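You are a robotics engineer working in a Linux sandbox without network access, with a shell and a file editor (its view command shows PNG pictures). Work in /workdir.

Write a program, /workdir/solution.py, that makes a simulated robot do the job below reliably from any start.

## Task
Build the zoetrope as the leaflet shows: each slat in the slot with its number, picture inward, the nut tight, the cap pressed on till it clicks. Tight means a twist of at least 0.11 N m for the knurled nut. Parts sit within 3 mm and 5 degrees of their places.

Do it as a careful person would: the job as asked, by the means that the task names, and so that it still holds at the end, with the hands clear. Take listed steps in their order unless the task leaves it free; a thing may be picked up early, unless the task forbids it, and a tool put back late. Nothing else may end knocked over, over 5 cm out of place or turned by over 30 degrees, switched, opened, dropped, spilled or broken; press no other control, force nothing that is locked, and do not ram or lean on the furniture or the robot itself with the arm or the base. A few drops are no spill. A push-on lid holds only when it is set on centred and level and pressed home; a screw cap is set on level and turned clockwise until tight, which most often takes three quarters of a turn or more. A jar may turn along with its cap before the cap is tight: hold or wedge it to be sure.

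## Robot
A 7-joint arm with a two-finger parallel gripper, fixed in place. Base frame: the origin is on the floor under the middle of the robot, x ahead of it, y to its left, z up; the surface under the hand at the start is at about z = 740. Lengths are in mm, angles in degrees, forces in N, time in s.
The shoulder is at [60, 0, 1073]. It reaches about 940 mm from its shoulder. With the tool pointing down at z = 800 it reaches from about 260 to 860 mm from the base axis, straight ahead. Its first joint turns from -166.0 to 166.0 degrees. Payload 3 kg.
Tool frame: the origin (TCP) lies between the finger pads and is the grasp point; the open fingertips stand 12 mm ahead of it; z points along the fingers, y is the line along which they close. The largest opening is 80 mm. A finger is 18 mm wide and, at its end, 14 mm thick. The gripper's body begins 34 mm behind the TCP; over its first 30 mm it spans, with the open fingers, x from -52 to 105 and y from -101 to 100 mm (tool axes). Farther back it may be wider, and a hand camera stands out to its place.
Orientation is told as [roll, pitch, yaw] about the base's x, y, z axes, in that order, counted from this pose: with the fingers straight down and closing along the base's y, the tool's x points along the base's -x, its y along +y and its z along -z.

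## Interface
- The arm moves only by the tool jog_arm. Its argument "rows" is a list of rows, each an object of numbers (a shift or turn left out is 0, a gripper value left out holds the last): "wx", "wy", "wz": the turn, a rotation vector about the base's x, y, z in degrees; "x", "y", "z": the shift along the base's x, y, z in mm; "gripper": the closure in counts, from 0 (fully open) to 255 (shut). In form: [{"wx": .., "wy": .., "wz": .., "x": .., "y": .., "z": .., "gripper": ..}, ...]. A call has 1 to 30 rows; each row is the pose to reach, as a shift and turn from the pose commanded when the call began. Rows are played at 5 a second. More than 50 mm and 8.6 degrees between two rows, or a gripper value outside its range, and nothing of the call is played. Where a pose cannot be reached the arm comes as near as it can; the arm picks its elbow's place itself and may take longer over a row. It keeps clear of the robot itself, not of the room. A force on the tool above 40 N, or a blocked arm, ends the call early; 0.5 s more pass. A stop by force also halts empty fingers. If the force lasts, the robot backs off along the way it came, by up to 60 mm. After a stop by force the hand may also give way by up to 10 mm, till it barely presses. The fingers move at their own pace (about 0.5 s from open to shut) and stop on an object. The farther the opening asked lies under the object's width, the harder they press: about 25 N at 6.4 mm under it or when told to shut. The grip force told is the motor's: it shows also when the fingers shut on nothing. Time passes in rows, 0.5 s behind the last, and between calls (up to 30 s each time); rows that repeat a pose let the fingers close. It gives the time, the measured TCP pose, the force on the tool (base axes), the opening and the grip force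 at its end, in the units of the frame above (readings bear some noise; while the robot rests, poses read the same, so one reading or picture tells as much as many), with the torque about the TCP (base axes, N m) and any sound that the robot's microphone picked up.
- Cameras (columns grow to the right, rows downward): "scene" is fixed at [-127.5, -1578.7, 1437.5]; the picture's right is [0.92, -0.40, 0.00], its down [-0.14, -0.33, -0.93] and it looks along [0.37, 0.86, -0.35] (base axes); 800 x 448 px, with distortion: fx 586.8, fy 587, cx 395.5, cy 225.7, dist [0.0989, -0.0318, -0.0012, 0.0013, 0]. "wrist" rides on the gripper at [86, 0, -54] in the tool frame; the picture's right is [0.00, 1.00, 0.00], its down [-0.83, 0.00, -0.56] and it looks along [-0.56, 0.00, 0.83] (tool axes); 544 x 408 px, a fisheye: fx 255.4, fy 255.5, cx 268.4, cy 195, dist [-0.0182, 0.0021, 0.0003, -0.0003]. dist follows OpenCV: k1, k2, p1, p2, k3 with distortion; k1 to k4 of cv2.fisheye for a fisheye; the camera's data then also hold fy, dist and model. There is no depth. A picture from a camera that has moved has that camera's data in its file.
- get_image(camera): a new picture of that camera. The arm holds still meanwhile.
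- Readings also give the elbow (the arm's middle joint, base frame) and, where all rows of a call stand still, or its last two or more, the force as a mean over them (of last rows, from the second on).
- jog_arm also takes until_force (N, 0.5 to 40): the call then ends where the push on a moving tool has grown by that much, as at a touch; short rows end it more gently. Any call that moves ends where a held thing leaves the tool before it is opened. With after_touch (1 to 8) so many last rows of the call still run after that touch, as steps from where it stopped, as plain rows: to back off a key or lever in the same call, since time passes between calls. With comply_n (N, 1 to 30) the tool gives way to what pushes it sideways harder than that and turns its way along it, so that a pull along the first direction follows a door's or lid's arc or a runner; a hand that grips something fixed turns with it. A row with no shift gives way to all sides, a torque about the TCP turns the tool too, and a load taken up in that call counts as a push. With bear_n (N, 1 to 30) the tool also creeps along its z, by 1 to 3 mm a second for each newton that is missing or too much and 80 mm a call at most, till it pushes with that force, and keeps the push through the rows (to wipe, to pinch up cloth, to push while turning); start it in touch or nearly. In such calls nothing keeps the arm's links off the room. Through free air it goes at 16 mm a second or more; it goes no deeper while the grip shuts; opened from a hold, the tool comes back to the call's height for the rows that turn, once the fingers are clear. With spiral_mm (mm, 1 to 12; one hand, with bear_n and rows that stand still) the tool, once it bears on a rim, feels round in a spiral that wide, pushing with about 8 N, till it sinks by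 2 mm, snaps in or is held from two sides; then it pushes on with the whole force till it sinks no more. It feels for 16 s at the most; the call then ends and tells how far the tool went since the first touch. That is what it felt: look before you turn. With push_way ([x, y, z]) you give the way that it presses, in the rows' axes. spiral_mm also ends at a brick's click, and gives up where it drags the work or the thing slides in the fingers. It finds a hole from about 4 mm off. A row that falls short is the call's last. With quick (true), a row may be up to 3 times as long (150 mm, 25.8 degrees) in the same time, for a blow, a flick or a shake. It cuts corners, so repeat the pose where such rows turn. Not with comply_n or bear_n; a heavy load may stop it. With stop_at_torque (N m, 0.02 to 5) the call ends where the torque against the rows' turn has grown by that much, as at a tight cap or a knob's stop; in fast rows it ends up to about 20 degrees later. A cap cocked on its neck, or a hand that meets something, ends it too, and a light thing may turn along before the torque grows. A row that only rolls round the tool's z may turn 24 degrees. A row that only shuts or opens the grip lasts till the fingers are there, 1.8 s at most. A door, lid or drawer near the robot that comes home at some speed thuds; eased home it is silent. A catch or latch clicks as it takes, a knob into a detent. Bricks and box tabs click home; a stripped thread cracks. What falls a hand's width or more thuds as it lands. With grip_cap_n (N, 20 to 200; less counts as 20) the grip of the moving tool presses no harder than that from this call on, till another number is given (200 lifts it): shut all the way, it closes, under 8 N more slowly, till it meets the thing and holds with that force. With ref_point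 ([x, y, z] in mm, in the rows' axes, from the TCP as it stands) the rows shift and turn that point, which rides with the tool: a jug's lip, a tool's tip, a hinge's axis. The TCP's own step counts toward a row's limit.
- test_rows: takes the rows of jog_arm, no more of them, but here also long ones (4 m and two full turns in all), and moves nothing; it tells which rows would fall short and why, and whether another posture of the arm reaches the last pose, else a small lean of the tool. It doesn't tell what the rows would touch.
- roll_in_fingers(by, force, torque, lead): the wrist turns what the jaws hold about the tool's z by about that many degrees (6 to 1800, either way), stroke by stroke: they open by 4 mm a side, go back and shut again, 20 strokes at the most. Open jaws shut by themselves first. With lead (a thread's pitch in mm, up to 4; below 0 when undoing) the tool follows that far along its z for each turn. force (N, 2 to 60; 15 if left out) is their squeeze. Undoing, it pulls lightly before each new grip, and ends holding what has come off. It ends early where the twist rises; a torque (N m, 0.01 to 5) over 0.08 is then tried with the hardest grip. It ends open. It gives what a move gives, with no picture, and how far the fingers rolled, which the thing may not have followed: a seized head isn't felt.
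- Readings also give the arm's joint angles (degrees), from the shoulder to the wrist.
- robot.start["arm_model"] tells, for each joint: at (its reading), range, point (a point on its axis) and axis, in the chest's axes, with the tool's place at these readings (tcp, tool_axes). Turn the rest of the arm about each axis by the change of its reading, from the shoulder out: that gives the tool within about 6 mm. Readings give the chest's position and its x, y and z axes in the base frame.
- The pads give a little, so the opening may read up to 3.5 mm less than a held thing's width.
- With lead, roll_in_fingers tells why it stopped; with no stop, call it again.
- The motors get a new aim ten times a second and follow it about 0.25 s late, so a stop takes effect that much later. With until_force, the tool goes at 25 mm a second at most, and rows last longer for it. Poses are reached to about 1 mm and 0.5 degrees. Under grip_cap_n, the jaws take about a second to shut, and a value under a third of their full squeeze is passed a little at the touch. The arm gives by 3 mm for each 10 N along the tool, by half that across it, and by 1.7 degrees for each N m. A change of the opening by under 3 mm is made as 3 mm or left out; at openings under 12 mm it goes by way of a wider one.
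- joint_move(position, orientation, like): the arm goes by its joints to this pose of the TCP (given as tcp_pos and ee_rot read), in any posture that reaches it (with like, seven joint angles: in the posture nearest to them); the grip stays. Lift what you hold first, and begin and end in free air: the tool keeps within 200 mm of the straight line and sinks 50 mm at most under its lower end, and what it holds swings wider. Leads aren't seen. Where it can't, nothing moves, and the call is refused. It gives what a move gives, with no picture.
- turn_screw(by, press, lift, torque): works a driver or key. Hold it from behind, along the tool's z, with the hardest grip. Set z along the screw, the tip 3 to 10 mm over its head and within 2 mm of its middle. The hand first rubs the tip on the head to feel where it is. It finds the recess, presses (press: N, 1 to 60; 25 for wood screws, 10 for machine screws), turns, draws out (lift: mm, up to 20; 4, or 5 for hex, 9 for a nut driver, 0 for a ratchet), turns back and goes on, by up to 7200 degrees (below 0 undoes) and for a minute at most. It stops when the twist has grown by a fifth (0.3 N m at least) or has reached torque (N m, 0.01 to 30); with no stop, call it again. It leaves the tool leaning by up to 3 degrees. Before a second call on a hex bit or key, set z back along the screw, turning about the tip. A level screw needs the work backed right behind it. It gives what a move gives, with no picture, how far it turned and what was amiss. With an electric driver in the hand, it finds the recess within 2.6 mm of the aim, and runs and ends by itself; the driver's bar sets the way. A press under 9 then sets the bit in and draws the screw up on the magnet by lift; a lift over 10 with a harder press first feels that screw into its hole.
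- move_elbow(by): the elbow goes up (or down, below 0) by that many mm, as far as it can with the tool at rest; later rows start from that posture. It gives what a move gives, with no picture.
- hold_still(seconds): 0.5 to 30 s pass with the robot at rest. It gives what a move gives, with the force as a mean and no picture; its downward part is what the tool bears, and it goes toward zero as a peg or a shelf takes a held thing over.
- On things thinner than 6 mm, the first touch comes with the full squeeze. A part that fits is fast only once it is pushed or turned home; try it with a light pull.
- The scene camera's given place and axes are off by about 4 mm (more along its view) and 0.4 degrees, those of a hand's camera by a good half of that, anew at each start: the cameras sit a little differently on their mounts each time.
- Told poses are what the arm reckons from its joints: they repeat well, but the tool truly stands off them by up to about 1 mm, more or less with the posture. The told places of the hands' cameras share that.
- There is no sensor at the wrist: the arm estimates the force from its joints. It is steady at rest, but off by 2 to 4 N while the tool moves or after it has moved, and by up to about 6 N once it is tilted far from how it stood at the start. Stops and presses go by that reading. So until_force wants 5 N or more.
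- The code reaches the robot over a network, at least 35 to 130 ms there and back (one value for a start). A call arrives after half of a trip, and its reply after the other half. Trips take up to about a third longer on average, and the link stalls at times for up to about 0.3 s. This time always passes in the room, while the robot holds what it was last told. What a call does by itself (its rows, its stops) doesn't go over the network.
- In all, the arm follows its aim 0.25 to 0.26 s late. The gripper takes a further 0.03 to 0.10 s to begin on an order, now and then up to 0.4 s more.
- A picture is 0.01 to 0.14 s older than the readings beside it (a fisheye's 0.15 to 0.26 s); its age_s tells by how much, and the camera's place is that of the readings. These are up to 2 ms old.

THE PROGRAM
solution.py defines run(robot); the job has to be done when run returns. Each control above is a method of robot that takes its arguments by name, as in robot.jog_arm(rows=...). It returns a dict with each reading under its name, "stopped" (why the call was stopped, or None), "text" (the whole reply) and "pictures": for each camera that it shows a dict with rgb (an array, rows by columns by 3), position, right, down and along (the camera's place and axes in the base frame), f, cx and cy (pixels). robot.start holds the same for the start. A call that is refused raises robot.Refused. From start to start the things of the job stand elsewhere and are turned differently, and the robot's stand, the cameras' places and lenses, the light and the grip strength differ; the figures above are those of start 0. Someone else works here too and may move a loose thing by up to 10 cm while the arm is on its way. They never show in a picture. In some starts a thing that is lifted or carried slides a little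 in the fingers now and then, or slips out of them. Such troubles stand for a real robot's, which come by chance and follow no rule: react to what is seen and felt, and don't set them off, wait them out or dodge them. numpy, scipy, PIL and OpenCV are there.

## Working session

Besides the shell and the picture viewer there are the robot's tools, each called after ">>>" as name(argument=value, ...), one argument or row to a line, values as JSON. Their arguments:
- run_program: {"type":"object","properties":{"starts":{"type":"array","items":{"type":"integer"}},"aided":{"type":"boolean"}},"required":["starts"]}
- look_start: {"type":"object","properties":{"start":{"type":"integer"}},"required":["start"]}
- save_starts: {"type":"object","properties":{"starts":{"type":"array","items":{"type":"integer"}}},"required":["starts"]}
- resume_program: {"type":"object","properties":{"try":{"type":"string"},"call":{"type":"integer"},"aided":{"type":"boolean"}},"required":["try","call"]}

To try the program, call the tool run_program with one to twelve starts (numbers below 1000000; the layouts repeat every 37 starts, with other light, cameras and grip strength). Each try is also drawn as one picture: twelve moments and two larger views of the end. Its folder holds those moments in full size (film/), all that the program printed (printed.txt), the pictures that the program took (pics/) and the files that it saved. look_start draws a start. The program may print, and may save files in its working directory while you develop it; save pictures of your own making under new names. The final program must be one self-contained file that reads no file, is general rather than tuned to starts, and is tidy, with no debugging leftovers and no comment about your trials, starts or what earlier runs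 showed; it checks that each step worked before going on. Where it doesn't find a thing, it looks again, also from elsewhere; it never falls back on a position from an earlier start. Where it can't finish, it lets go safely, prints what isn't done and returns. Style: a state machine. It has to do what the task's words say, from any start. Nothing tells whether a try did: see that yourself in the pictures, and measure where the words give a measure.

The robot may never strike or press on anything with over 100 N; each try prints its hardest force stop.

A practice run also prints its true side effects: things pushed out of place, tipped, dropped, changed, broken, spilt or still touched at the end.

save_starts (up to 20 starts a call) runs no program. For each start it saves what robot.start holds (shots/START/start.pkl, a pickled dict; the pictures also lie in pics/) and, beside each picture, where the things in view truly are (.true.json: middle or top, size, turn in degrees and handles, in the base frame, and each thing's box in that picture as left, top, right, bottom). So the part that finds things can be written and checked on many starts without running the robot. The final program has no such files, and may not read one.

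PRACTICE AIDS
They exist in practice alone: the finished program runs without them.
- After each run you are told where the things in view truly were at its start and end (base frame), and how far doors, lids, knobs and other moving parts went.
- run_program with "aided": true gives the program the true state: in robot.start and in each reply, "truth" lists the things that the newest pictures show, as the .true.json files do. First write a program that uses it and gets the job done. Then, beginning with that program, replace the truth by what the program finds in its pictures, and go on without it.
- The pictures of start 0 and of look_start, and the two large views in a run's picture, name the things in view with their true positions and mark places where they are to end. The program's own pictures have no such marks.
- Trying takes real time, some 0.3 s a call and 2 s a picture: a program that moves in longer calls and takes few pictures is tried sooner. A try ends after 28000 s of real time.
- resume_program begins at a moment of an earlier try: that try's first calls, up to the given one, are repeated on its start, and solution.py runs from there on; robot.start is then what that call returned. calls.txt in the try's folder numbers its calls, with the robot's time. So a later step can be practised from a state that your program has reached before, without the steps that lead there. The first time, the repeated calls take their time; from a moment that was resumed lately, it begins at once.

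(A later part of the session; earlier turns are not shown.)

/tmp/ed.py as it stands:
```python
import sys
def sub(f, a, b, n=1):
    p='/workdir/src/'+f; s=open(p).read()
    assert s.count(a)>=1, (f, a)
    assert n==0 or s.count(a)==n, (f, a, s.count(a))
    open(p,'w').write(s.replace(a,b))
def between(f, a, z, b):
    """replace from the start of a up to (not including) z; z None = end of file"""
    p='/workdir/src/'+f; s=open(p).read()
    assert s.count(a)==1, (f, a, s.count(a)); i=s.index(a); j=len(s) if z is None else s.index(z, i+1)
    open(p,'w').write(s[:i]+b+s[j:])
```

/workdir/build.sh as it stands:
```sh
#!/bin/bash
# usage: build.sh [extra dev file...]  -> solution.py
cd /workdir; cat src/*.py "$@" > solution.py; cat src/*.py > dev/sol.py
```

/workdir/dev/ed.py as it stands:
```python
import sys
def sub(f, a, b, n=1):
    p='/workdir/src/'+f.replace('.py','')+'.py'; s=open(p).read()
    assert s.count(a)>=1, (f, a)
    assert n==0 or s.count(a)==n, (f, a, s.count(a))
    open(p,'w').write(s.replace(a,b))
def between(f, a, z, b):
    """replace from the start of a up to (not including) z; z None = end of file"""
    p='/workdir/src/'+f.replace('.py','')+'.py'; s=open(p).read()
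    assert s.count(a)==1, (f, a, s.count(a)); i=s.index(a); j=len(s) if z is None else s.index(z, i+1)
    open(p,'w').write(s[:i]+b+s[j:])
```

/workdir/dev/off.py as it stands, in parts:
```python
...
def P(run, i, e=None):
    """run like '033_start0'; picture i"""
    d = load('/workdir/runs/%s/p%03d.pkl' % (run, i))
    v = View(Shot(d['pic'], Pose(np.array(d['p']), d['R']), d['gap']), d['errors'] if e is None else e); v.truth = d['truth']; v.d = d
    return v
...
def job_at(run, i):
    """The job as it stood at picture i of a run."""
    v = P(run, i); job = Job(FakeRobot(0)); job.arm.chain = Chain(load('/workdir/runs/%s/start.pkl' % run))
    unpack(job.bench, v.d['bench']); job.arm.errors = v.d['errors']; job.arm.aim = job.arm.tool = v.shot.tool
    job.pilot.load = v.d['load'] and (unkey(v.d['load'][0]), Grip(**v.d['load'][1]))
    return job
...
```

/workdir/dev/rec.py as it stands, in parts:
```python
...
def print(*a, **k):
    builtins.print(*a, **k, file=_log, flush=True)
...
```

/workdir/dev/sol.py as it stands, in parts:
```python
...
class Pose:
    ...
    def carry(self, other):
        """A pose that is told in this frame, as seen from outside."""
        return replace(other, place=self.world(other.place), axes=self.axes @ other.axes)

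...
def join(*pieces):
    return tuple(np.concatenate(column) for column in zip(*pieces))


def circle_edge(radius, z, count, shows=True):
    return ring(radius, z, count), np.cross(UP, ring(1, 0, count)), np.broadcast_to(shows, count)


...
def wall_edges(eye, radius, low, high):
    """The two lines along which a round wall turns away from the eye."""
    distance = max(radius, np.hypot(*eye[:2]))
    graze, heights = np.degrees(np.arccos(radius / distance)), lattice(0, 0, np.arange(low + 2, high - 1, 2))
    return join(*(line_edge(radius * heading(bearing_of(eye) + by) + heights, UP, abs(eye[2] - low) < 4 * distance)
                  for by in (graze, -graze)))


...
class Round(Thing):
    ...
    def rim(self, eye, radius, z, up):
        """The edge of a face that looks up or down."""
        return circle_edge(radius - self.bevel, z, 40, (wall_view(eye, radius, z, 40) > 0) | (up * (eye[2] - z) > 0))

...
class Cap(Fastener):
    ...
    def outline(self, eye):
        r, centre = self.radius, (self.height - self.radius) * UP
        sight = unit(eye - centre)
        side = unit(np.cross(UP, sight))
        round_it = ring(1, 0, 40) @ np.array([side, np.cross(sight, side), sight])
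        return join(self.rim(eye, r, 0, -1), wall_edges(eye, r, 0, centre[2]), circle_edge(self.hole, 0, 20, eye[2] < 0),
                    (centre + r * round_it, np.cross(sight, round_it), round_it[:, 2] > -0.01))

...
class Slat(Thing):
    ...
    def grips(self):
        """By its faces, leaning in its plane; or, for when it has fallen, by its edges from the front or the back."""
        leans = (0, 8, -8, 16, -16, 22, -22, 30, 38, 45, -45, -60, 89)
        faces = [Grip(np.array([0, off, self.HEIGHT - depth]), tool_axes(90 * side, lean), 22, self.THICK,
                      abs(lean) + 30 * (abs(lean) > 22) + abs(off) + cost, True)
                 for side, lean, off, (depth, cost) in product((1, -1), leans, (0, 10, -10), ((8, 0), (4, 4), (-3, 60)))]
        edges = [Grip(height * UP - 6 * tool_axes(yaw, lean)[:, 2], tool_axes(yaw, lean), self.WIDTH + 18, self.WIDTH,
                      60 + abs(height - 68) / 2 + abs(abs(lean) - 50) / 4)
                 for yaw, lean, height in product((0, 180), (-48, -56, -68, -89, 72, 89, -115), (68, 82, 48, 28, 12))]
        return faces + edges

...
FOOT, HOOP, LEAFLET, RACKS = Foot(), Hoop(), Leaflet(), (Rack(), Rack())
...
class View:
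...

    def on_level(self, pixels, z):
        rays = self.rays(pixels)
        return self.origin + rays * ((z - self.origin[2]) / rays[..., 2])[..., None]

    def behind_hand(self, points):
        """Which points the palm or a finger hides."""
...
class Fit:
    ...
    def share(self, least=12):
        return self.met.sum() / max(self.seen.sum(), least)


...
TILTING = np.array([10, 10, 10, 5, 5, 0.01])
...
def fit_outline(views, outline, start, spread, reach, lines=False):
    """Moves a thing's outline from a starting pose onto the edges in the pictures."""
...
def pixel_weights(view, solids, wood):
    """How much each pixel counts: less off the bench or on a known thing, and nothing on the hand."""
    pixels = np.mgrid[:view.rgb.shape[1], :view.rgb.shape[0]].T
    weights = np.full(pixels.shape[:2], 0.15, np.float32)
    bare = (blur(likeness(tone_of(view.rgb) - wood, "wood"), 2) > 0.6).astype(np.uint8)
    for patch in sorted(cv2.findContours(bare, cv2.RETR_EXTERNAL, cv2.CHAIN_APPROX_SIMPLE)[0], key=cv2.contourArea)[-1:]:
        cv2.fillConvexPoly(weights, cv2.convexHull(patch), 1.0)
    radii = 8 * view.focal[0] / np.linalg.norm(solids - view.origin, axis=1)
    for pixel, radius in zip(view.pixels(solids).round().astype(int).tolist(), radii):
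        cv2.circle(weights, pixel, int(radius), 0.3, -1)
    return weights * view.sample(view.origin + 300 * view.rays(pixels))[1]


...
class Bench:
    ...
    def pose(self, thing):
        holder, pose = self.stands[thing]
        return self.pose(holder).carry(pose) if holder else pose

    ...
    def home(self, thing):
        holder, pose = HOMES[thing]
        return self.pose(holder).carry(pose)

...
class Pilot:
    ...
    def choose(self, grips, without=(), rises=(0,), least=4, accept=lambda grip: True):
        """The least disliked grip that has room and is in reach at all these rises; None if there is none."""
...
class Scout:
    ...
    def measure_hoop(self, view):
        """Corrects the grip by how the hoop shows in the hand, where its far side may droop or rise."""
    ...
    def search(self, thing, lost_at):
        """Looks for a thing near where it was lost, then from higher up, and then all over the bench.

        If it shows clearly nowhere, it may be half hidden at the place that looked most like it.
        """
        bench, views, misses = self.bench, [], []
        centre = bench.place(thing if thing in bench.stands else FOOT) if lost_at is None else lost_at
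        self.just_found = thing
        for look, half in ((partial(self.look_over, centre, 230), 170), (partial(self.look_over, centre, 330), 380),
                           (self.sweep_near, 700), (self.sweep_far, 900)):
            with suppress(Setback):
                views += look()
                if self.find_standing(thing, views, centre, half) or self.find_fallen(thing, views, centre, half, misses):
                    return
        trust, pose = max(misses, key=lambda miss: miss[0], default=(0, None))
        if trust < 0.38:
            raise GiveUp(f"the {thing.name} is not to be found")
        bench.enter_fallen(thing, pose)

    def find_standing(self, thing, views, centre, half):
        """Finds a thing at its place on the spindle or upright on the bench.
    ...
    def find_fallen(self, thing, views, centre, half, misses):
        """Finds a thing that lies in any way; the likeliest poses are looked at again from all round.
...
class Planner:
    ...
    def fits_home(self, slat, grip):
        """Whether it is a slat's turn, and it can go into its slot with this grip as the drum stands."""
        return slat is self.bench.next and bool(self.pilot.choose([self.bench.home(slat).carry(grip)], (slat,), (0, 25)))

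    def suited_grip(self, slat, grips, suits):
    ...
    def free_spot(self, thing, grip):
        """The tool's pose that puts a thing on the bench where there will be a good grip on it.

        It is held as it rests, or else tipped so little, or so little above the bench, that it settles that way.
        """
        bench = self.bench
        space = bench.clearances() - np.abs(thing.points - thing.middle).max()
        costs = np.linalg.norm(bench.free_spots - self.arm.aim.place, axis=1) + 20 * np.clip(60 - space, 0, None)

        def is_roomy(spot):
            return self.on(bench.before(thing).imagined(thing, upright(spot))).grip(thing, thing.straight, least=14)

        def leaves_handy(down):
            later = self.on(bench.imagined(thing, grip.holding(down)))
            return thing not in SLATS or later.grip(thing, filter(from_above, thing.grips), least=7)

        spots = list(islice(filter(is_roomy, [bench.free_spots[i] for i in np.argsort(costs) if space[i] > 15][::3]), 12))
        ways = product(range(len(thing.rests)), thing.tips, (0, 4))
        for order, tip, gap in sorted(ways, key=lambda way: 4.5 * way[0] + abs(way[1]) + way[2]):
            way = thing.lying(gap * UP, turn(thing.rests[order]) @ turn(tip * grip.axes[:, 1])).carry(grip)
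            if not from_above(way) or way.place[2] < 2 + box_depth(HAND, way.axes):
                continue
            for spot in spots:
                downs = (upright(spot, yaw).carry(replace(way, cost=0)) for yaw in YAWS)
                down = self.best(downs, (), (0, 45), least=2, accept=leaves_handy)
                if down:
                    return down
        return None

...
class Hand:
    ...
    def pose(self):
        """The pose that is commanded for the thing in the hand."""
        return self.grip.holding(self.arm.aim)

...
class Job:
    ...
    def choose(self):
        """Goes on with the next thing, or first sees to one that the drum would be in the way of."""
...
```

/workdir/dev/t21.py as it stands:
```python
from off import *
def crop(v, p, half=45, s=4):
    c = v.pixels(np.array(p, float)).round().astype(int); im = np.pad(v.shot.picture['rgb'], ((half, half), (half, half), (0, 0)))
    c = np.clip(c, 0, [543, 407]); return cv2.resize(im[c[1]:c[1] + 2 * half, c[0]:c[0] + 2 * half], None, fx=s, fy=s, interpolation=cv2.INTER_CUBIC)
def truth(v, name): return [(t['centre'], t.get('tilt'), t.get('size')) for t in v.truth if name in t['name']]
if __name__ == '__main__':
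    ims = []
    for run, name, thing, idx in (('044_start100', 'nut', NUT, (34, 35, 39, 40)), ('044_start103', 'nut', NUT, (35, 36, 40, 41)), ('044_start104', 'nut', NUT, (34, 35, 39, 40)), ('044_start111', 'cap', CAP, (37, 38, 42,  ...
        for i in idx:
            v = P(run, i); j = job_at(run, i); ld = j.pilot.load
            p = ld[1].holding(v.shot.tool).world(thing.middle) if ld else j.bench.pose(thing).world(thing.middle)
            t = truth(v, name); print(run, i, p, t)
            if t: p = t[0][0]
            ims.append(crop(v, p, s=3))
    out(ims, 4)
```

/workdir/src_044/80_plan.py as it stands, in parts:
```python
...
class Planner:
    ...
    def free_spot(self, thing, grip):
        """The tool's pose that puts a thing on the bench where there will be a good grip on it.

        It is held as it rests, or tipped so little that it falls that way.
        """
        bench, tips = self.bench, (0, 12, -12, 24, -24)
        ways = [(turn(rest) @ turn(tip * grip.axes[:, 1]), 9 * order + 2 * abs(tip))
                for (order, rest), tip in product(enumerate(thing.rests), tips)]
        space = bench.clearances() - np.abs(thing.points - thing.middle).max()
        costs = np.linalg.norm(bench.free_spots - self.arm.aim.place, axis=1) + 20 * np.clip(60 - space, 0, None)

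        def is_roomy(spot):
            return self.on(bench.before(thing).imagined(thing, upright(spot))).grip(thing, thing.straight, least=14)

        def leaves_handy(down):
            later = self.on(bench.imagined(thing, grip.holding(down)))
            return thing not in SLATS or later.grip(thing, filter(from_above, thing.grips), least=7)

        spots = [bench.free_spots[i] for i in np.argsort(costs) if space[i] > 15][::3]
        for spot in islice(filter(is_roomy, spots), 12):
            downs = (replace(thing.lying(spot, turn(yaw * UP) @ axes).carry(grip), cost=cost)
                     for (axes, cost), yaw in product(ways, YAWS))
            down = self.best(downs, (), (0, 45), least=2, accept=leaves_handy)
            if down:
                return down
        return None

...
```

```bash
cd /workdir/dev; python3 - <<'E'
from ed import *
sub('15_kit', '''        return join(self.rim(eye, r, 0, -1), wall_edges(eye, r, 0, centre[2]), circle_edge(self.hole, 0, 20, eye[2] < 0),
                    (centre + r * round_it, np.cross(sight, round_it), round_it[:, 2] > -0.01))''',
'''        dome = centre + r * round_it, np.cross(sight, round_it), round_it[:, 2] > -0.01
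        return join(self.rim(eye, r, 0, -1), wall_edges(eye, r, 0, centre[2]),
                    circle_edge(self.hole, 0, 20, eye[2] < 0), dome)''')
sub('15_kit', '''        leans = (0, 8, -8, 16, -16, 22, -22, 30, 38, 45, -45, -60, 89)
''', '''        leans, depths = (0, 8, -8, 16, -16, 22, -22, 30, 38, 45, -45, -60, 89), ((8, 0), (4, 4), (-3, 60))
''')
sub('15_kit', '''(0, 10, -10), ((8, 0), (4, 4), (-3, 60)))]''', '''(0, 10, -10), depths)]''')
sub('65_hunt', '''    for patch in sorted(cv2.findContours(bare, cv2.RETR_EXTERNAL, cv2.CHAIN_APPROX_SIMPLE)[0], key=cv2.contourArea)[-1:]:
        cv2.fillConvexPoly(weights, cv2.convexHull(patch), 1.0)
''', '''    contours = cv2.findContours(bare, cv2.RETR_EXTERNAL, cv2.CHAIN_APPROX_SIMPLE)[0]
    if contours:
        cv2.fillConvexPoly(weights, cv2.convexHull(max(contours, key=cv2.contourArea)), 1.0)
''')
sub('78_scout', '''                if self.find_standing(thing, views, centre, half) or self.find_fallen(thing, views, centre, half, misses):
                    return
''', '''                if (self.find_standing(thing, views, centre, half)
                        or self.find_fallen(thing, views, centre, half, misses)):
                    return
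''')
sub('80_plan', '''        return slat is self.bench.next and bool(self.pilot.choose([self.bench.home(slat).carry(grip)], (slat,), (0, 25)))
''', '''        at_home = self.bench.home(slat).carry(grip)
        return slat is self.bench.next and bool(self.pilot.choose([at_home], (slat,), (0, 25)))
''')
sub('80_plan', '''        spots = list(islice(filter(is_roomy, [bench.free_spots[i] for i in np.argsort(costs) if space[i] > 15][::3]), 12))
''', '''        spots = [bench.free_spots[i] for i in np.argsort(costs) if space[i] > 15]
        spots = list(islice(filter(is_roomy, spots[::3]), 12))
''')
E
cd ..; ./build.sh dev/rec.py; awk 'length>120{print FILENAME":"FNR": "length}' src/*.py
python3 - <<'E'
import ast, re, collections
src=open('/workdir/dev/sol.py').read(); t=ast.parse(src)
names=collections.Counter(re.findall(r'[A-Za-z_]\w*', src))
defs=set()
for n in ast.walk(t):
    if isinstance(n,(ast.FunctionDef,ast.ClassDef)): defs.add(n.name)
    elif isinstance(n,(ast.Import,ast.ImportFrom)): defs|={a.asname or a.name for a in n.names}
    elif isinstance(n,ast.Name) and isinstance(n.ctx,ast.Store): defs.add(n.id)
    elif isinstance(n,ast.Attribute) and isinstance(n.ctx,ast.Store): defs.add(n.attr)
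print([d for d in defs if names[d]<2])
# unused locals / args
for f in ast.walk(t):
    if isinstance(f,ast.FunctionDef):
        st={n.id for n in ast.walk(f) if isinstance(n,ast.Name) and isinstance(n.ctx,ast.Store)}|{a.arg for a in f.args.args}
        ld={n.id for n in ast.walk(f) if isinstance(n,ast.Name) and isinstance(n.ctx,ast.Load)}
        u=st-ld-{'_','self','cls'}
        if u: print(f.name,u)
print(len(src.split('\n')))
E
head -c 600 runs/057_start148/calls.txt; ls runs/057_start148 | grep -v '^p[0-9]\|^state'
```

```text
['fetch', 'seat_slat', 'postpone', 'thread', 'recover', 'seat_hoop', 'give_up', 'unscrew', 'shift_rack', 'turn_drum', 'on_level']
match {'score'}
2692
1 1.2 s jog_arm
2 3.2 s joint_move
3 5.0 s joint_move
4 6.2 s hold_still
5 6.3 s get_image
6 8.2 s joint_move
7 9.3 s hold_still
8 9.4 s get_image
9 11.3 s joint_move
10 12.4 s hold_still
11 12.5 s get_image
12 14.3 s joint_move
13 15.4 s hold_still
14 15.6 s get_image
15 17.4 s joint_move
16 18.5 s hold_still
17 18.6 s get_image
18 20.7 s joint_move
19 21.8 s hold_still
20 21.9 s get_image
21 23.7 s joint_move
22 24.8 s hold_still
23 24.9 s get_image
24 27.7 s joint_move
25 29.8 s joint_move
26 31.9 s joint_move
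27 33.1 s jog_arm
28 34.2 s hold_still
29 34.4 s get_image
30 35.4 s joint_move
3calls.txt
film
film.png
log.txt
pics
printed.txt
solution.py
start.pkl
```

```bash
cd /workdir/dev; grep -n "on_level" *.py | grep -v '^sol.py' | cut -c1-80 | head -5; python3 - <<'E'
from ed import *
sub('20_view', '''    def on_level(self, pixels, z):
        rays = self.rays(pixels)
        return self.origin + rays * ((z - self.origin[2]) / rays[..., 2])[..., None]

''', '')
E
cd ..; ./build.sh dev/rec.py; cd dev; timeout 200 python3 - <<'E'
from t21 import *
for run,ii in (('057_start156',96),('052_start122',104),('053_start125',89),('057_start148',88)):
    try:
        v=P(run,ii); j=job_at(run,ii); a=j.hand.pose; j.scout.measure_hoop(v); print(run, (j.hand.pose.place-a.place).round(1), fit_outline([v],HOOP.outline,j.hand.pose,TILTING,3).share())
    except Exception as e: print(run, repr(e))
E
```

```text
057_start156 [-4.2 -5.4  6.2] 0.9436619718309859
052_start122 [-1.2 -1.2  6.8] 0.9054054054054054
053_start125 [0.2 0.3 3.4] 0.9767441860465116
057_start148 TypeError("'NoneType' object is not subscriptable")
```

>>> run_program(
  starts=[160,161,162,163,164,165,166,167,168,169,170,171],
  aided=true,
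)

```text
start 160: the program ran to its end; ended at 1747 s after 1013 calls; force stops 0; side effects: none; picture: runs/058_start160/film.png
truly, at the start (base frame, mm): iron foot middle [375.0, 322.0, 809.0], turned 73.0 degrees; wooden column middle [108.0, 622.0, 758.0], turned 71.0 degrees; slotted drum disk middle [223.0, 470.0, 757.0], turned -45.0 degrees; nylon collar middle [674.0, 43.0, 744.0], turned 22.0 degrees; picture slat middle [622.0, 345.0, 794.0], turned -46.0 degrees; picture slat middle [326.0, 676.0, 794.0], turned -43.0 degrees; picture slat middle [695.0, 270.0, 794.0], turned -46.0 degrees; picture slat middle [402.0, 605.0, 794.0], turned -43.0 degrees; picture slat middle [479.0, 535.0, 794.0], turned -43.0 degrees; picture slat middle [768.0, 196.0, 794.0], turned -46.0 degrees; picture slat middle [288.0, 712.0, 794.0], turned -43.0 degrees; picture slat middle [658.0, 307.0, 794.0], turned -46.0 degrees; picture slat middle [440.0, 570.0, 794.0], turned -43.0 degrees; picture slat middle [731.0, 233.0, 794.0], turned -46.0 degrees; picture slat middle [364.0, 641.0, 794.0], turned -43.0 degrees; picture slat middle [585.0, 382.0, 794.0], turned -46.0 degrees
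truly, at the end (base frame, mm): iron foot middle [375.0, 322.0, 809.0], turned 66.0 degrees; slotted drum disk middle [375.0, 322.0, 825.0], turned -53.0 degrees; picture slat middle [448.0, 376.0, 862.0], turned -53.0 degrees; picture slat middle [466.0, 333.0, 861.0], turned -83.0 degrees; picture slat middle [459.0, 286.0, 861.0], turned -113.0 degrees; picture slat middle [431.0, 249.0, 861.0], turned -143.0 degrees; picture slat middle [174.0, 582.0, 742.0], turned -15.0 degrees; picture slat middle [658.0, 307.0, 794.0], turned -45.0 degrees; picture slat middle [441.0, 570.0, 794.0], turned -43.0 degrees; picture slat middle [731.0, 233.0, 794.0], turned -45.0 degrees; picture slat middle [364.0, 641.0, 794.0], turned -43.0 degrees; picture slat middle [585.0, 381.0, 794.0], turned -45.0 degrees; rim hoop middle [556.0, 159.0, 747.0], turned -25.0 degrees; slat holder middle [384.0, 623.0, 749.0], turned -43.0 degrees

start 161: the program ran to its end; ended at 1167 s after 724 calls; force stops 0; side effects: none; picture: runs/058_start161/film.png
truly, at the start (base frame, mm): iron foot middle [455.0, 307.0, 809.0], turned 147.0 degrees; wooden column middle [109.0, 658.0, 758.0], turned -152.0 degrees; thrust bearing middle [338.0, 433.0, 745.0], turned -93.0 degrees; slotted drum disk middle [153.0, 381.0, 757.0], turned 128.0 degrees; nylon collar middle [597.0, -102.0, 744.0], turned -133.0 degrees; picture slat middle [669.0, 238.0, 794.0], turned -48.0 degrees; picture slat middle [230.0, 665.0, 794.0], turned -39.0 degrees; picture slat middle [739.0, 161.0, 794.0], turned -48.0 degrees; picture slat middle [311.0, 598.0, 794.0], turned -39.0 degrees; picture slat middle [391.0, 532.0, 794.0], turned -39.0 degrees; picture slat middle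 [809.0, 84.0, 794.0], turned -48.0 degrees; picture slat middle [190.0, 698.0, 794.0], turned -39.0 degrees; picture slat middle [704.0, 200.0, 794.0], turned -48.0 degrees; picture slat middle [351.0, 565.0, 794.0], turned -39.0 degrees; picture slat middle [774.0, 123.0, 794.0], turned -48.0 degrees; picture slat middle [271.0, 631.0, 794.0], turned -39.0 degrees
truly, at the end (base frame, mm): iron foot middle [455.0, 307.0, 809.0], turned 146.0 degrees; slotted drum disk middle [455.0, 307.0, 825.0], turned 137.0 degrees; nylon collar middle [455.0, 307.0, 846.0], turned -110.0 degrees; picture slat middle [395.0, 243.0, 862.0], turned 137.0 degrees; picture slat middle [370.0, 282.0, 862.0], turned 107.0 degrees; picture slat middle [369.0, 327.0, 862.0], turned 77.0 degrees; picture slat middle [391.0, 367.0, 862.0], turned 47.0 degrees; picture slat middle [430.0, 391.0, 862.0], turned 17.0 degrees; picture slat middle [475.0, 393.0, 862.0], turned -13.0 degrees; picture slat middle [516.0, 371.0, 862.0], turned -44.0 degrees; picture slat middle [539.0, 332.0, 862.0], turned -73.0 degrees; picture slat middle [541.0, 287.0, 862.0], turned -103.0 degrees; picture slat middle [480.0, 223.0, 862.0], turned -164.0 degrees; picture slat middle [435.0, 221.0, 862.0], turned 166.0 degrees; rim hoop middle [455.0, 307.0, 907.0], turned -156.0 degrees; knurled nut middle [455.0, 307.0, 859.0], turned -114.0 degrees

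start 162: the program ran to its end; ended at 1260 s after 738 calls; force stops 0; side effects: none; picture: runs/058_start162/film.png
truly, at the start (base frame, mm): iron foot middle [409.0, 448.0, 809.0], turned 141.0 degrees; wooden column middle [-10.0, 625.0, 758.0], turned 48.0 degrees; thrust bearing middle [353.0, 313.0, 745.0], turned -11.0 degrees; slotted drum disk middle [149.0, 520.0, 757.0], turned -48.0 degrees; picture slat middle [616.0, 302.0, 794.0], turned -44.0 degrees; picture slat middle [198.0, 746.0, 794.0], turned -34.0 degrees; picture slat middle [692.0, 230.0, 794.0], turned -44.0 degrees; picture slat middle [284.0, 688.0, 794.0], turned -34.0 degrees; picture slat middle [370.0, 629.0, 794.0], turned -34.0 degrees; picture slat middle [767.0, 158.0, 794.0], turned -44.0 degrees; picture slat middle [155.0, 776.0, 794.0], turned -34.0 degrees; picture slat middle [654.0, 266.0, 794.0], turned -44.0 degrees; picture slat middle [327.0, 658.0, 794.0], turned -34.0 degrees; picture slat middle [729.0, 194.0, 794.0], turned -44.0 degrees; picture slat middle [241.0, 717.0, 794.0], turned -34.0 degrees; picture slat middle [579.0, 338.0, 794.0], turned -44.0 degrees
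truly, at the end (base frame, mm): iron foot middle [409.0, 448.0, 809.0], turned 140.0 degrees; slotted drum disk middle [408.0, 448.0, 825.0], turned -46.0 degrees; nylon collar middle [409.0, 448.0, 846.0], turned -112.0 degrees; picture slat middle [471.0, 510.0, 862.0], turned -46.0 degrees; picture slat middle [494.0, 470.0, 862.0], turned -76.0 degrees; picture slat middle [493.0, 425.0, 862.0], turned -106.0 degrees; picture slat middle [470.0, 385.0, 862.0], turned -136.0 degrees; picture slat middle [430.0, 363.0, 862.0], turned -166.0 degrees; picture slat middle [385.0, 364.0, 862.0], turned 164.0 degrees; picture slat middle [346.0, 387.0, 862.0], turned 134.0 degrees; picture slat middle [323.0, 427.0, 862.0], turned 104.0 degrees; picture slat middle [324.0, 472.0, 862.0], turned 74.0 degrees; picture slat middle [347.0, 511.0, 862.0], turned 44.0 degrees; picture slat middle [387.0, 534.0, 862.0], turned 14.0 degrees; picture slat middle [432.0, 533.0, 862.0], turned -16.0 degrees; rim hoop middle [408.0, 449.0, 907.0], turned -39.0 degrees

start 163: the program ran to its end; ended at 1248 s after 743 calls; force stops 0; side effects: none; picture: runs/058_start163/film.png
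truly, at the start (base frame, mm): iron foot middle [524.0, -27.0, 809.0], turned 171.0 degrees; wooden column middle [458.0, 508.0, 758.0], turned 15.0 degrees; thrust bearing middle [462.0, 357.0, 745.0], turned 52.0 degrees; slotted drum disk middle [379.0, 183.0, 757.0], turned 79.0 degrees; nylon collar middle [642.0, -170.0, 744.0], turned 136.0 degrees; picture slat middle [570.0, -227.0, 794.0], turned -91.0 degrees; picture slat middle [556.0, 322.0, 794.0], turned -86.0 degrees; picture slat middle [569.0, -331.0, 794.0], turned -91.0 degrees; picture slat middle [563.0, 218.0, 794.0], turned -86.0 degrees; picture slat middle [571.0, 115.0, 794.0], turned -86.0 degrees; picture slat middle [567.0, -435.0, 794.0], turned -91.0 degrees; picture slat middle [552.0, 374.0, 794.0], turned -86.0 degrees; picture slat middle [569.0, -279.0, 794.0], turned -91.0 degrees; picture slat middle [567.0, 166.0, 794.0], turned -86.0 degrees; picture slat middle [568.0, -383.0, 794.0], turned -91.0 degrees; picture slat middle [559.0, 270.0, 794.0], turned -86.0 degrees
truly, at the end (base frame, mm): iron foot middle [523.0, -26.0, 809.0], turned 170.0 degrees; slotted drum disk middle [523.0, -26.0, 825.0], turned 73.0 degrees; nylon collar middle [523.0, -26.0, 846.0], turned 14.0 degrees; picture slat middle [439.0, -1.0, 862.0], turned 73.0 degrees; picture slat middle [463.0, 38.0, 862.0], turned 43.0 degrees; picture slat middle [503.0, 59.0, 862.0], turned 13.0 degrees; picture slat middle [549.0, 57.0, 862.0], turned -17.0 degrees; picture slat middle [587.0, 33.0, 862.0], turned -47.0 degrees; picture slat middle [609.0, -7.0, 862.0], turned -77.0 degrees; picture slat middle [607.0, -52.0, 862.0], turned -107.0 degrees; picture slat middle [583.0, -90.0, 862.0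], turned -137.0 degrees; picture slat middle [459.0, -87.0, 862.0], turned 133.0 degrees; picture slat middle [437.0, -47.0, 862.0], turned 103.0 degrees; rim hoop middle [523.0, -26.0, 907.0], turned 131.0 degrees; knurled nut middle [523.0, -26.0, 859.0], turned -128.0 degrees; spindle cap middle [523.0, -26.0, 877.0], turned 83.0 degrees

start 164: the program ran to its end; ended at 1272 s after 777 calls; force stops 0; side effects: none; picture: runs/058_start164/film.png
truly, at the start (base frame, mm): iron foot middle [375.0, -71.0, 809.0], turned -120.0 degrees; wooden column middle [601.0, 341.0, 758.0], turned -117.0 degrees; thrust bearing middle [425.0, 327.0, 745.0], turned 10.0 degrees; slotted drum disk middle [374.0, 167.0, 757.0], turned 176.0 degrees; nylon collar middle [772.0, -437.0, 744.0], turned 106.0 degrees; picture slat middle [563.0, -315.0, 794.0], turned -91.0 degrees; picture slat middle [596.0, 211.0, 794.0], turned -90.0 degrees; picture slat middle [561.0, -419.0, 794.0], turned -91.0 degrees; picture slat middle [596.0, 107.0, 794.0], turned -90.0 degrees; picture slat middle [596.0, 3.0, 794.0], turned -90.0 degrees; picture slat middle [559.0, -523.0, 794.0], turned -91.0 degrees; picture slat middle [596.0, 263.0, 794.0], turned -90.0 degrees; picture slat middle [562.0, -367.0, 794.0], turned -91.0 degrees; picture slat middle [596.0, 55.0, 794.0], turned -90.0 degrees; picture slat middle [560.0, -471.0, 794.0], turned -91.0 degrees; picture slat middle [596.0, 159.0, 794.0], turned -90.0 degrees
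truly, at the end (base frame, mm): iron foot middle [374.0, -72.0, 809.0], turned -122.0 degrees; slotted drum disk middle [374.0, -72.0, 825.0], turned -42.0 degrees; nylon collar middle [374.0, -72.0, 846.0], turned -25.0 degrees; picture slat middle [432.0, -6.0, 862.0], turned -42.0 degrees; picture slat middle [458.0, -45.0, 862.0], turned -72.0 degrees; picture slat middle [463.0, -90.0, 862.0], turned -102.0 degrees; picture slat middle [439.0, -131.0, 862.0], turned -132.0 degrees; picture slat middle [403.0, -159.0, 862.0], turned -162.0 degrees; picture slat middle [356.0, -161.0, 862.0], turned 168.0 degrees; picture slat middle [318.0, -136.0, 862.0], turned 138.0 degrees; picture slat middle [291.0, -100.0, 862.0], turned 108.0 degrees; picture slat middle [288.0, -54.0, 862.0], turned 78.0 degrees; picture slat middle [308.0, -14.0, 862.0], turned 48.0 degrees; picture slat middle [346.0, 11.0, 862.0], turned 18.0 degrees; picture slat middle [392.0, 14.0, 862.0], turned -12.0 degrees; rim hoop middle [347.0, -355.0, 747.0], turned 26.0 degrees

start 165: the program ran to its end; ended at 1344 s after 839 calls; force stops 0; side effects: none; picture: runs/058_start165/film.png
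truly, at the start (base frame, mm): iron foot middle [477.0, -155.0, 809.0], turned -97.0 degrees; wooden column middle [592.0, 331.0, 758.0], turned -25.0 degrees; thrust bearing middle [290.0, 334.0, 745.0], turned -180.0 degrees; slotted drum disk middle [384.0, 96.0, 757.0], turned -89.0 degrees; picture slat middle [563.0, -342.0, 794.0], turned -89.0 degrees; picture slat middle [552.0, 188.0, 794.0], turned -80.0 degrees; picture slat middle [565.0, -446.0, 794.0], turned -89.0 degrees; picture slat middle [569.0, 86.0, 794.0], turned -80.0 degrees; picture slat middle [587.0, -17.0, 794.0], turned -80.0 degrees; picture slat middle [566.0, -550.0, 794.0], turned -89.0 degrees; picture slat middle [543.0, 239.0, 794.0], turned -80.0 degrees; picture slat middle [564.0, -394.0, 794.0], turned -89.0 degrees; picture slat middle [578.0, 34.0, 794.0], turned -80.0 degrees; picture slat middle [565.0, -498.0, 794.0], turned -89.0 degrees; picture slat middle [561.0, 137.0, 794.0], turned -80.0 degrees; picture slat middle [562.0, -290.0, 794.0], turned -89.0 degrees
truly, at the end (base frame, mm): iron foot middle [477.0, -154.0, 809.0], turned -97.0 degrees; slotted drum disk middle [477.0, -154.0, 825.0], turned -91.0 degrees; nylon collar middle [477.0, -154.0, 846.0], turned 31.0 degrees; picture slat middle [565.0, -155.0, 862.0], turned -91.0 degrees; picture slat middle [553.0, -199.0, 862.0], turned -120.0 degrees; picture slat middle [521.0, -231.0, 862.0], turned -151.0 degrees; picture slat middle [401.0, -197.0, 862.0], turned 119.0 degrees; picture slat middle [389.0, -153.0, 862.0], turned 89.0 degrees; picture slat middle [401.0, -109.0, 862.0], turned 59.0 degrees; picture slat middle [434.0, -77.0, 862.0], turned 29.0 degrees; picture slat middle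 [479.0, -66.0, 862.0], turned -1.0 degrees; picture slat middle [522.0, -79.0, 862.0], turned -31.0 degrees; picture slat middle [554.0, -111.0, 862.0], turned -61.0 degrees; rim hoop middle [477.0, -154.0, 907.0], turned 133.0 degrees; knurled nut middle [477.0, -154.0, 859.0], turned -94.0 degrees; spindle cap middle [477.0, -154.0, 877.0], turned 125.0 degrees

start 166: the program ran to its end; ended at 2488 s after 1500 calls; force stops 1, the hardest at 40 N; side effects: zoetrope cap is still touched; picture: runs/058_start166/film.png
truly, at the start (base frame, mm): iron foot middle [406.0, 477.0, 809.0], turned -58.0 degrees; wooden column middle [-37.0, 676.0, 758.0], turned 179.0 degrees; slotted drum disk middle [109.0, 568.0, 757.0], turned 54.0 degrees; picture slat middle [614.0, 346.0, 794.0], turned -37.0 degrees; picture slat middle [173.0, 750.0, 794.0], turned -48.0 degrees; picture slat middle [697.0, 283.0, 794.0], turned -37.0 degrees; picture slat middle [242.0, 673.0, 794.0], turned -48.0 degrees; picture slat middle [312.0, 595.0, 794.0], turned -48.0 degrees; picture slat middle [780.0, 221.0, 794.0], turned -37.0 degrees; picture slat middle [138.0, 789.0, 794.0], turned -48.0 degrees; picture slat middle [656.0, 315.0, 794.0], turned -37.0 degrees; picture slat middle [277.0, 634.0, 794.0], turned -48.0 degrees; picture slat middle [739.0, 252.0, 794.0], turned -37.0 degrees; picture slat middle [208.0, 712.0, 794.0], turned -48.0 degrees; picture slat middle [573.0, 378.0, 794.0], turned -37.0 degrees; rim hoop middle [455.0, 231.0, 747.0], turned -43.0 degrees
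truly, at the end (base frame, mm): iron foot middle [406.0, 472.0, 809.0], turned -61.0 degrees; slotted drum disk middle [406.0, 472.0, 815.0], turned -3.0 degrees; nylon collar middle [406.0, 472.0, 836.0], turned 151.0 degrees; picture slat middle [614.0, 346.0, 794.0], turned -37.0 degrees; picture slat middle [173.0, 750.0, 794.0], turned -48.0 degrees; picture slat middle [697.0, 283.0, 794.0], turned -37.0 degrees; picture slat middle [242.0, 673.0, 794.0], turned -48.0 degrees; picture slat middle [312.0, 595.0, 794.0], turned -48.0 degrees; picture slat middle [780.0, 221.0, 794.0], turned -37.0 degrees; picture slat middle [138.0, 789.0, 794.0], turned -48.0 degrees; picture slat middle [656.0, 315.0, 794.0], turned -37.0 degrees; picture slat middle [277.0, 634.0, 794.0], turned -48.0 degrees; picture slat middle [739.0, 252.0, 794.0], turned -37.0 degrees; picture slat middle [208.0, 712.0, 794.0], turned -48.0 degrees; picture slat middle [573.0, 378.0, 794.0], turned -37.0 degrees; rim hoop middle [455.0, 231.0, 747.0], turned -43.0 degrees

start 167: the program ran to its end; ended at 1577 s after 938 calls; force stops 0; side effects: none; picture: runs/058_start167/film.png
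truly, at the start (base frame, mm): iron foot middle [392.0, 350.0, 809.0], turned -91.0 degrees; wooden column middle [107.0, 775.0, 758.0], turned -149.0 degrees; slotted drum disk middle [205.0, 564.0, 757.0], turned 78.0 degrees; nylon collar middle [714.0, 10.0, 744.0], turned 81.0 degrees; picture slat middle [601.0, 380.0, 794.0], turned -50.0 degrees; picture slat middle [237.0, 805.0, 794.0], turned -39.0 degrees; picture slat middle [668.0, 301.0, 794.0], turned -50.0 degrees; picture slat middle [317.0, 739.0, 794.0], turned -39.0 degrees; picture slat middle [397.0, 673.0, 794.0], turned -39.0 degrees; picture slat middle [735.0, 221.0, 794.0], turned -50.0 degrees; picture slat middle [196.0, 838.0, 794.0], turned -39.0 degrees; picture slat middle [634.0, 340.0, 794.0], turned -50.0 degrees; picture slat middle [357.0, 706.0, 794.0], turned -39.0 degrees; picture slat middle [701.0, 261.0, 794.0], turned -50.0 degrees; picture slat middle [277.0, 772.0, 794.0], turned -39.0 degrees; picture slat middle [567.0, 420.0, 794.0], turned -50.0 degrees
truly, at the end (base frame, mm): iron foot middle [392.0, 350.0, 809.0], turned -93.0 degrees; slotted drum disk middle [392.0, 350.0, 825.0], turned 87.0 degrees; nylon collar middle [392.0, 350.0, 846.0], turned -11.0 degrees; picture slat middle [304.0, 354.0, 862.0], turned 87.0 degrees; picture slat middle [318.0, 397.0, 862.0], turned 57.0 degrees; picture slat middle [352.0, 428.0, 862.0], turned 27.0 degrees; picture slat middle [396.0, 437.0, 862.0], turned -3.0 degrees; picture slat middle [439.0, 424.0, 862.0], turned -33.0 degrees; picture slat middle [470.0, 390.0, 862.0], turned -63.0 degrees; picture slat middle [480.0, 346.0, 862.0], turned -93.0 degrees; picture slat middle [388.0, 261.0, 862.0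], turned 177.0 degrees; picture slat middle [345.0, 275.0, 862.0], turned 147.0 degrees; picture slat middle [314.0, 309.0, 862.0], turned 118.0 degrees; rim hoop middle [392.0, 349.0, 907.0], turned 101.0 degrees; knurled nut middle [392.0, 350.0, 859.0], turned 118.0 degrees; spindle cap middle [392.0, 350.0, 877.0], turned 52.0 degrees

start 168: the program ran to its end; ended at 1092 s after 694 calls; force stops 0; side effects: none; picture: runs/058_start168/film.png
truly, at the start (base frame, mm): iron foot middle [414.0, 378.0, 809.0], turned 142.0 degrees; wooden column middle [105.0, 702.0, 758.0], turned 101.0 degrees; thrust bearing middle [283.0, 426.0, 745.0], turned 90.0 degrees; slotted drum disk middle [202.0, 568.0, 757.0], turned -41.0 degrees; nylon collar middle [656.0, 136.0, 744.0], turned 153.0 degrees; picture slat middle [627.0, 405.0, 794.0], turned -54.0 degrees; picture slat middle [325.0, 711.0, 794.0], turned -53.0 degrees; picture slat middle [689.0, 321.0, 794.0], turned -54.0 degrees; picture slat middle [389.0, 628.0, 794.0], turned -53.0 degrees; picture slat middle [452.0, 546.0, 794.0], turned -53.0 degrees; picture slat middle [750.0, 237.0, 794.0], turned -54.0 degrees; picture slat middle [294.0, 752.0, 794.0], turned -53.0 degrees; picture slat middle [658.0, 363.0, 794.0], turned -54.0 degrees; picture slat middle [420.0, 587.0, 794.0], turned -53.0 degrees; picture slat middle [719.0, 279.0, 794.0], turned -54.0 degrees; picture slat middle [357.0, 669.0, 794.0], turned -53.0 degrees
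truly, at the end (base frame, mm): iron foot middle [414.0, 378.0, 809.0], turned 139.0 degrees; slotted drum disk middle [414.0, 378.0, 825.0], turned -109.0 degrees; nylon collar middle [414.0, 378.0, 846.0], turned -121.0 degrees; picture slat middle [497.0, 349.0, 862.0], turned -109.0 degrees; picture slat middle [471.0, 312.0, 862.0], turned -139.0 degrees; picture slat middle [430.0, 292.0, 862.0], turned -169.0 degrees; picture slat middle [385.0, 295.0, 862.0], turned 161.0 degrees; picture slat middle [347.0, 321.0, 862.0], turned 131.0 degrees; picture slat middle [329.0, 362.0, 862.0], turned 101.0 degrees; picture slat middle [331.0, 407.0, 862.0], turned 71.0 degrees; picture slat middle [357.0, 445.0, 862.0], turned 41.0 degrees; picture slat middle [397.0, 465.0, 862.0], turned 10.0 degrees; picture slat middle [443.0, 461.0, 862.0], turned -19.0 degrees; picture slat middle [481.0, 436.0, 862.0], turned -49.0 degrees; picture slat middle [500.0, 395.0, 862.0], turned -80.0 degrees; rim hoop middle [413.0, 379.0, 907.0], turned 60.0 degrees

start 169: the program ran to its end; ended at 1057 s after 658 calls; force stops 0; side effects: none; picture: runs/058_start169/film.png
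truly, at the start (base frame, mm): iron foot middle [268.0, -390.0, 809.0], turned -129.0 degrees; wooden column middle [497.0, 29.0, 758.0], turned 10.0 degrees; thrust bearing middle [538.0, -62.0, 745.0], turned -61.0 degrees; slotted drum disk middle [429.0, -206.0, 757.0], turned 43.0 degrees; nylon collar middle [287.0, -541.0, 744.0], turned 130.0 degrees; picture slat middle [134.0, -627.0, 794.0], turned -136.0 degrees; picture slat middle [643.0, -220.0, 794.0], turned -135.0 degrees; picture slat middle [59.0, -700.0, 794.0], turned -136.0 degrees; picture slat middle [569.0, -293.0, 794.0], turned -135.0 degrees; picture slat middle [495.0, -367.0, 794.0], turned -135.0 degrees; picture slat middle [-15.0, -772.0, 794.0], turned -136.0 degrees; picture slat middle [680.0, -184.0, 794.0], turned -135.0 degrees; picture slat middle [96.0, -663.0, 794.0], turned -136.0 degrees; picture slat middle [532.0, -330.0, 794.0], turned -135.0 degrees; picture slat middle [22.0, -736.0, 794.0], turned -136.0 degrees; picture slat middle [606.0, -257.0, 794.0], turned -135.0 degrees
truly, at the end (base frame, mm): iron foot middle [268.0, -390.0, 809.0], turned -130.0 degrees; slotted drum disk middle [268.0, -390.0, 825.0], turned 44.0 degrees; nylon collar middle [268.0, -390.0, 846.0], turned 159.0 degrees; picture slat middle [206.0, -327.0, 862.0], turned 44.0 degrees; picture slat middle [246.0, -305.0, 862.0], turned 14.0 degrees; picture slat middle [292.0, -305.0, 862.0], turned -16.0 degrees; picture slat middle [331.0, -328.0, 862.0], turned -46.0 degrees; picture slat middle [353.0, -369.0, 862.0], turned -76.0 degrees; picture slat middle [352.0, -414.0, 862.0], turned -106.0 degrees; picture slat middle [329.0, -453.0, 862.0], turned -136.0 degrees; picture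 slat middle [289.0, -475.0, 862.0], turned -166.0 degrees; picture slat middle [244.0, -474.0, 862.0], turned 164.0 degrees; picture slat middle [204.0, -451.0, 862.0], turned 134.0 degrees; picture slat middle [182.0, -411.0, 862.0], turned 104.0 degrees; picture slat middle [183.0, -366.0, 862.0], turned 74.0 degrees; rim hoop middle [267.0, -389.0, 907.0], turned 119.0 degrees

start 170: the program ran to its end; ended at 1170 s after 717 calls; force stops 0; side effects: none; picture: runs/058_start170/film.png
truly, at the start (base frame, mm): iron foot middle [364.0, 430.0, 809.0], turned -61.0 degrees; wooden column middle [-20.0, 698.0, 758.0], turned 13.0 degrees; thrust bearing middle [43.0, 809.0, 745.0], turned 101.0 degrees; slotted drum disk middle [142.0, 537.0, 757.0], turned -40.0 degrees; picture slat middle [571.0, 371.0, 794.0], turned -50.0 degrees; picture slat middle [210.0, 758.0, 794.0], turned -47.0 degrees; picture slat middle [638.0, 292.0, 794.0], turned -50.0 degrees; picture slat middle [280.0, 682.0, 794.0], turned -47.0 degrees; picture slat middle [351.0, 605.0, 794.0], turned -47.0 degrees; picture slat middle [706.0, 212.0, 794.0], turned -50.0 degrees; picture slat middle [174.0, 797.0, 794.0], turned -47.0 degrees; picture slat middle [605.0, 331.0, 794.0], turned -50.0 degrees; picture slat middle [316.0, 644.0, 794.0], turned -47.0 degrees; picture slat middle [672.0, 252.0, 794.0], turned -50.0 degrees; picture slat middle [245.0, 720.0, 794.0], turned -47.0 degrees; picture slat middle [538.0, 411.0, 794.0], turned -50.0 degrees
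truly, at the end (base frame, mm): iron foot middle [364.0, 430.0, 809.0], turned -69.0 degrees; slotted drum disk middle [364.0, 430.0, 825.0], turned -53.0 degrees; nylon collar middle [364.0, 430.0, 846.0], turned -146.0 degrees; picture slat middle [434.0, 482.0, 862.0], turned -53.0 degrees; picture slat middle [451.0, 440.0, 862.0], turned -83.0 degrees; picture slat middle [374.0, 342.0, 862.0], turned -173.0 degrees; picture slat middle [329.0, 349.0, 862.0], turned 157.0 degrees; picture slat middle [293.0, 377.0, 862.0], turned 126.0 degrees; picture slat middle [277.0, 420.0, 862.0], turned 97.0 degrees; picture slat middle [283.0, 465.0, 862.0], turned 67.0 degrees; picture slat middle [311.0, 501.0, 862.0], turned 37.0 degrees; picture slat middle [354.0, 517.0, 862.0], turned 6.0 degrees; picture slat middle [398.0, 511.0, 862.0], turned -24.0 degrees; rim hoop middle [363.0, 430.0, 907.0], turned 51.0 degrees; knurled nut middle [364.0, 430.0, 859.0], turned -93.0 degrees; spindle cap middle [364.0, 430.0, 877.0], turned -43.0 degrees

start 171: the program ran to its end; ended at 1378 s after 863 calls; force stops 0; side effects: none; picture: runs/058_start171/film.png
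truly, at the start (base frame, mm): iron foot middle [493.0, -27.0, 809.0], turned -172.0 degrees; wooden column middle [558.0, 406.0, 758.0], turned -156.0 degrees; thrust bearing middle [498.0, 507.0, 745.0], turned 20.0 degrees; slotted drum disk middle [436.0, 214.0, 757.0], turned -93.0 degrees; nylon collar middle [324.0, -273.0, 744.0], turned 73.0 degrees; picture slat middle [650.0, -225.0, 794.0], turned -89.0 degrees; picture slat middle [656.0, 365.0, 794.0], turned -88.0 degrees; picture slat middle [652.0, -329.0, 794.0], turned -89.0 degrees; picture slat middle [659.0, 261.0, 794.0], turned -88.0 degrees; picture slat middle [662.0, 157.0, 794.0], turned -88.0 degrees; picture slat middle [654.0, -433.0, 794.0], turned -89.0 degrees; picture slat middle [654.0, 417.0, 794.0], turned -88.0 degrees; picture slat middle [651.0, -277.0, 794.0], turned -89.0 degrees; picture slat middle [660.0, 209.0, 794.0], turned -88.0 degrees; picture slat middle [653.0, -381.0, 794.0], turned -89.0 degrees; picture slat middle [657.0, 313.0, 794.0], turned -88.0 degrees
truly, at the end (base frame, mm): iron foot middle [493.0, -27.0, 809.0], turned -173.0 degrees; slotted drum disk middle [493.0, -27.0, 825.0], turned -91.0 degrees; nylon collar middle [493.0, -27.0, 846.0], turned 72.0 degrees; picture slat middle [581.0, -28.0, 862.0], turned -91.0 degrees; picture slat middle [568.0, -72.0, 862.0], turned -121.0 degrees; picture slat middle [536.0, -104.0, 862.0], turned -151.0 degrees; picture slat middle [448.0, -103.0, 862.0], turned 149.0 degrees; picture slat middle [416.0, -70.0, 862.0], turned 119.0 degrees; picture slat middle [405.0, -26.0, 862.0], turned 89.0 degrees; picture slat middle [417.0, 18.0, 862.0], turned 59.0 degrees; picture slat middle [450.0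, 50.0, 862.0], turned 29.0 degrees; picture slat middle [494.0, 61.0, 862.0], turned -1.0 degrees; picture slat middle [537.0, 49.0, 862.0], turned -31.0 degrees; picture slat middle [569.0, 16.0, 862.0], turned -61.0 degrees; rim hoop middle [492.0, -27.0, 907.0], turned 71.0 degrees; knurled nut middle [493.0, -27.0, 859.0], turned -76.0 degrees
```

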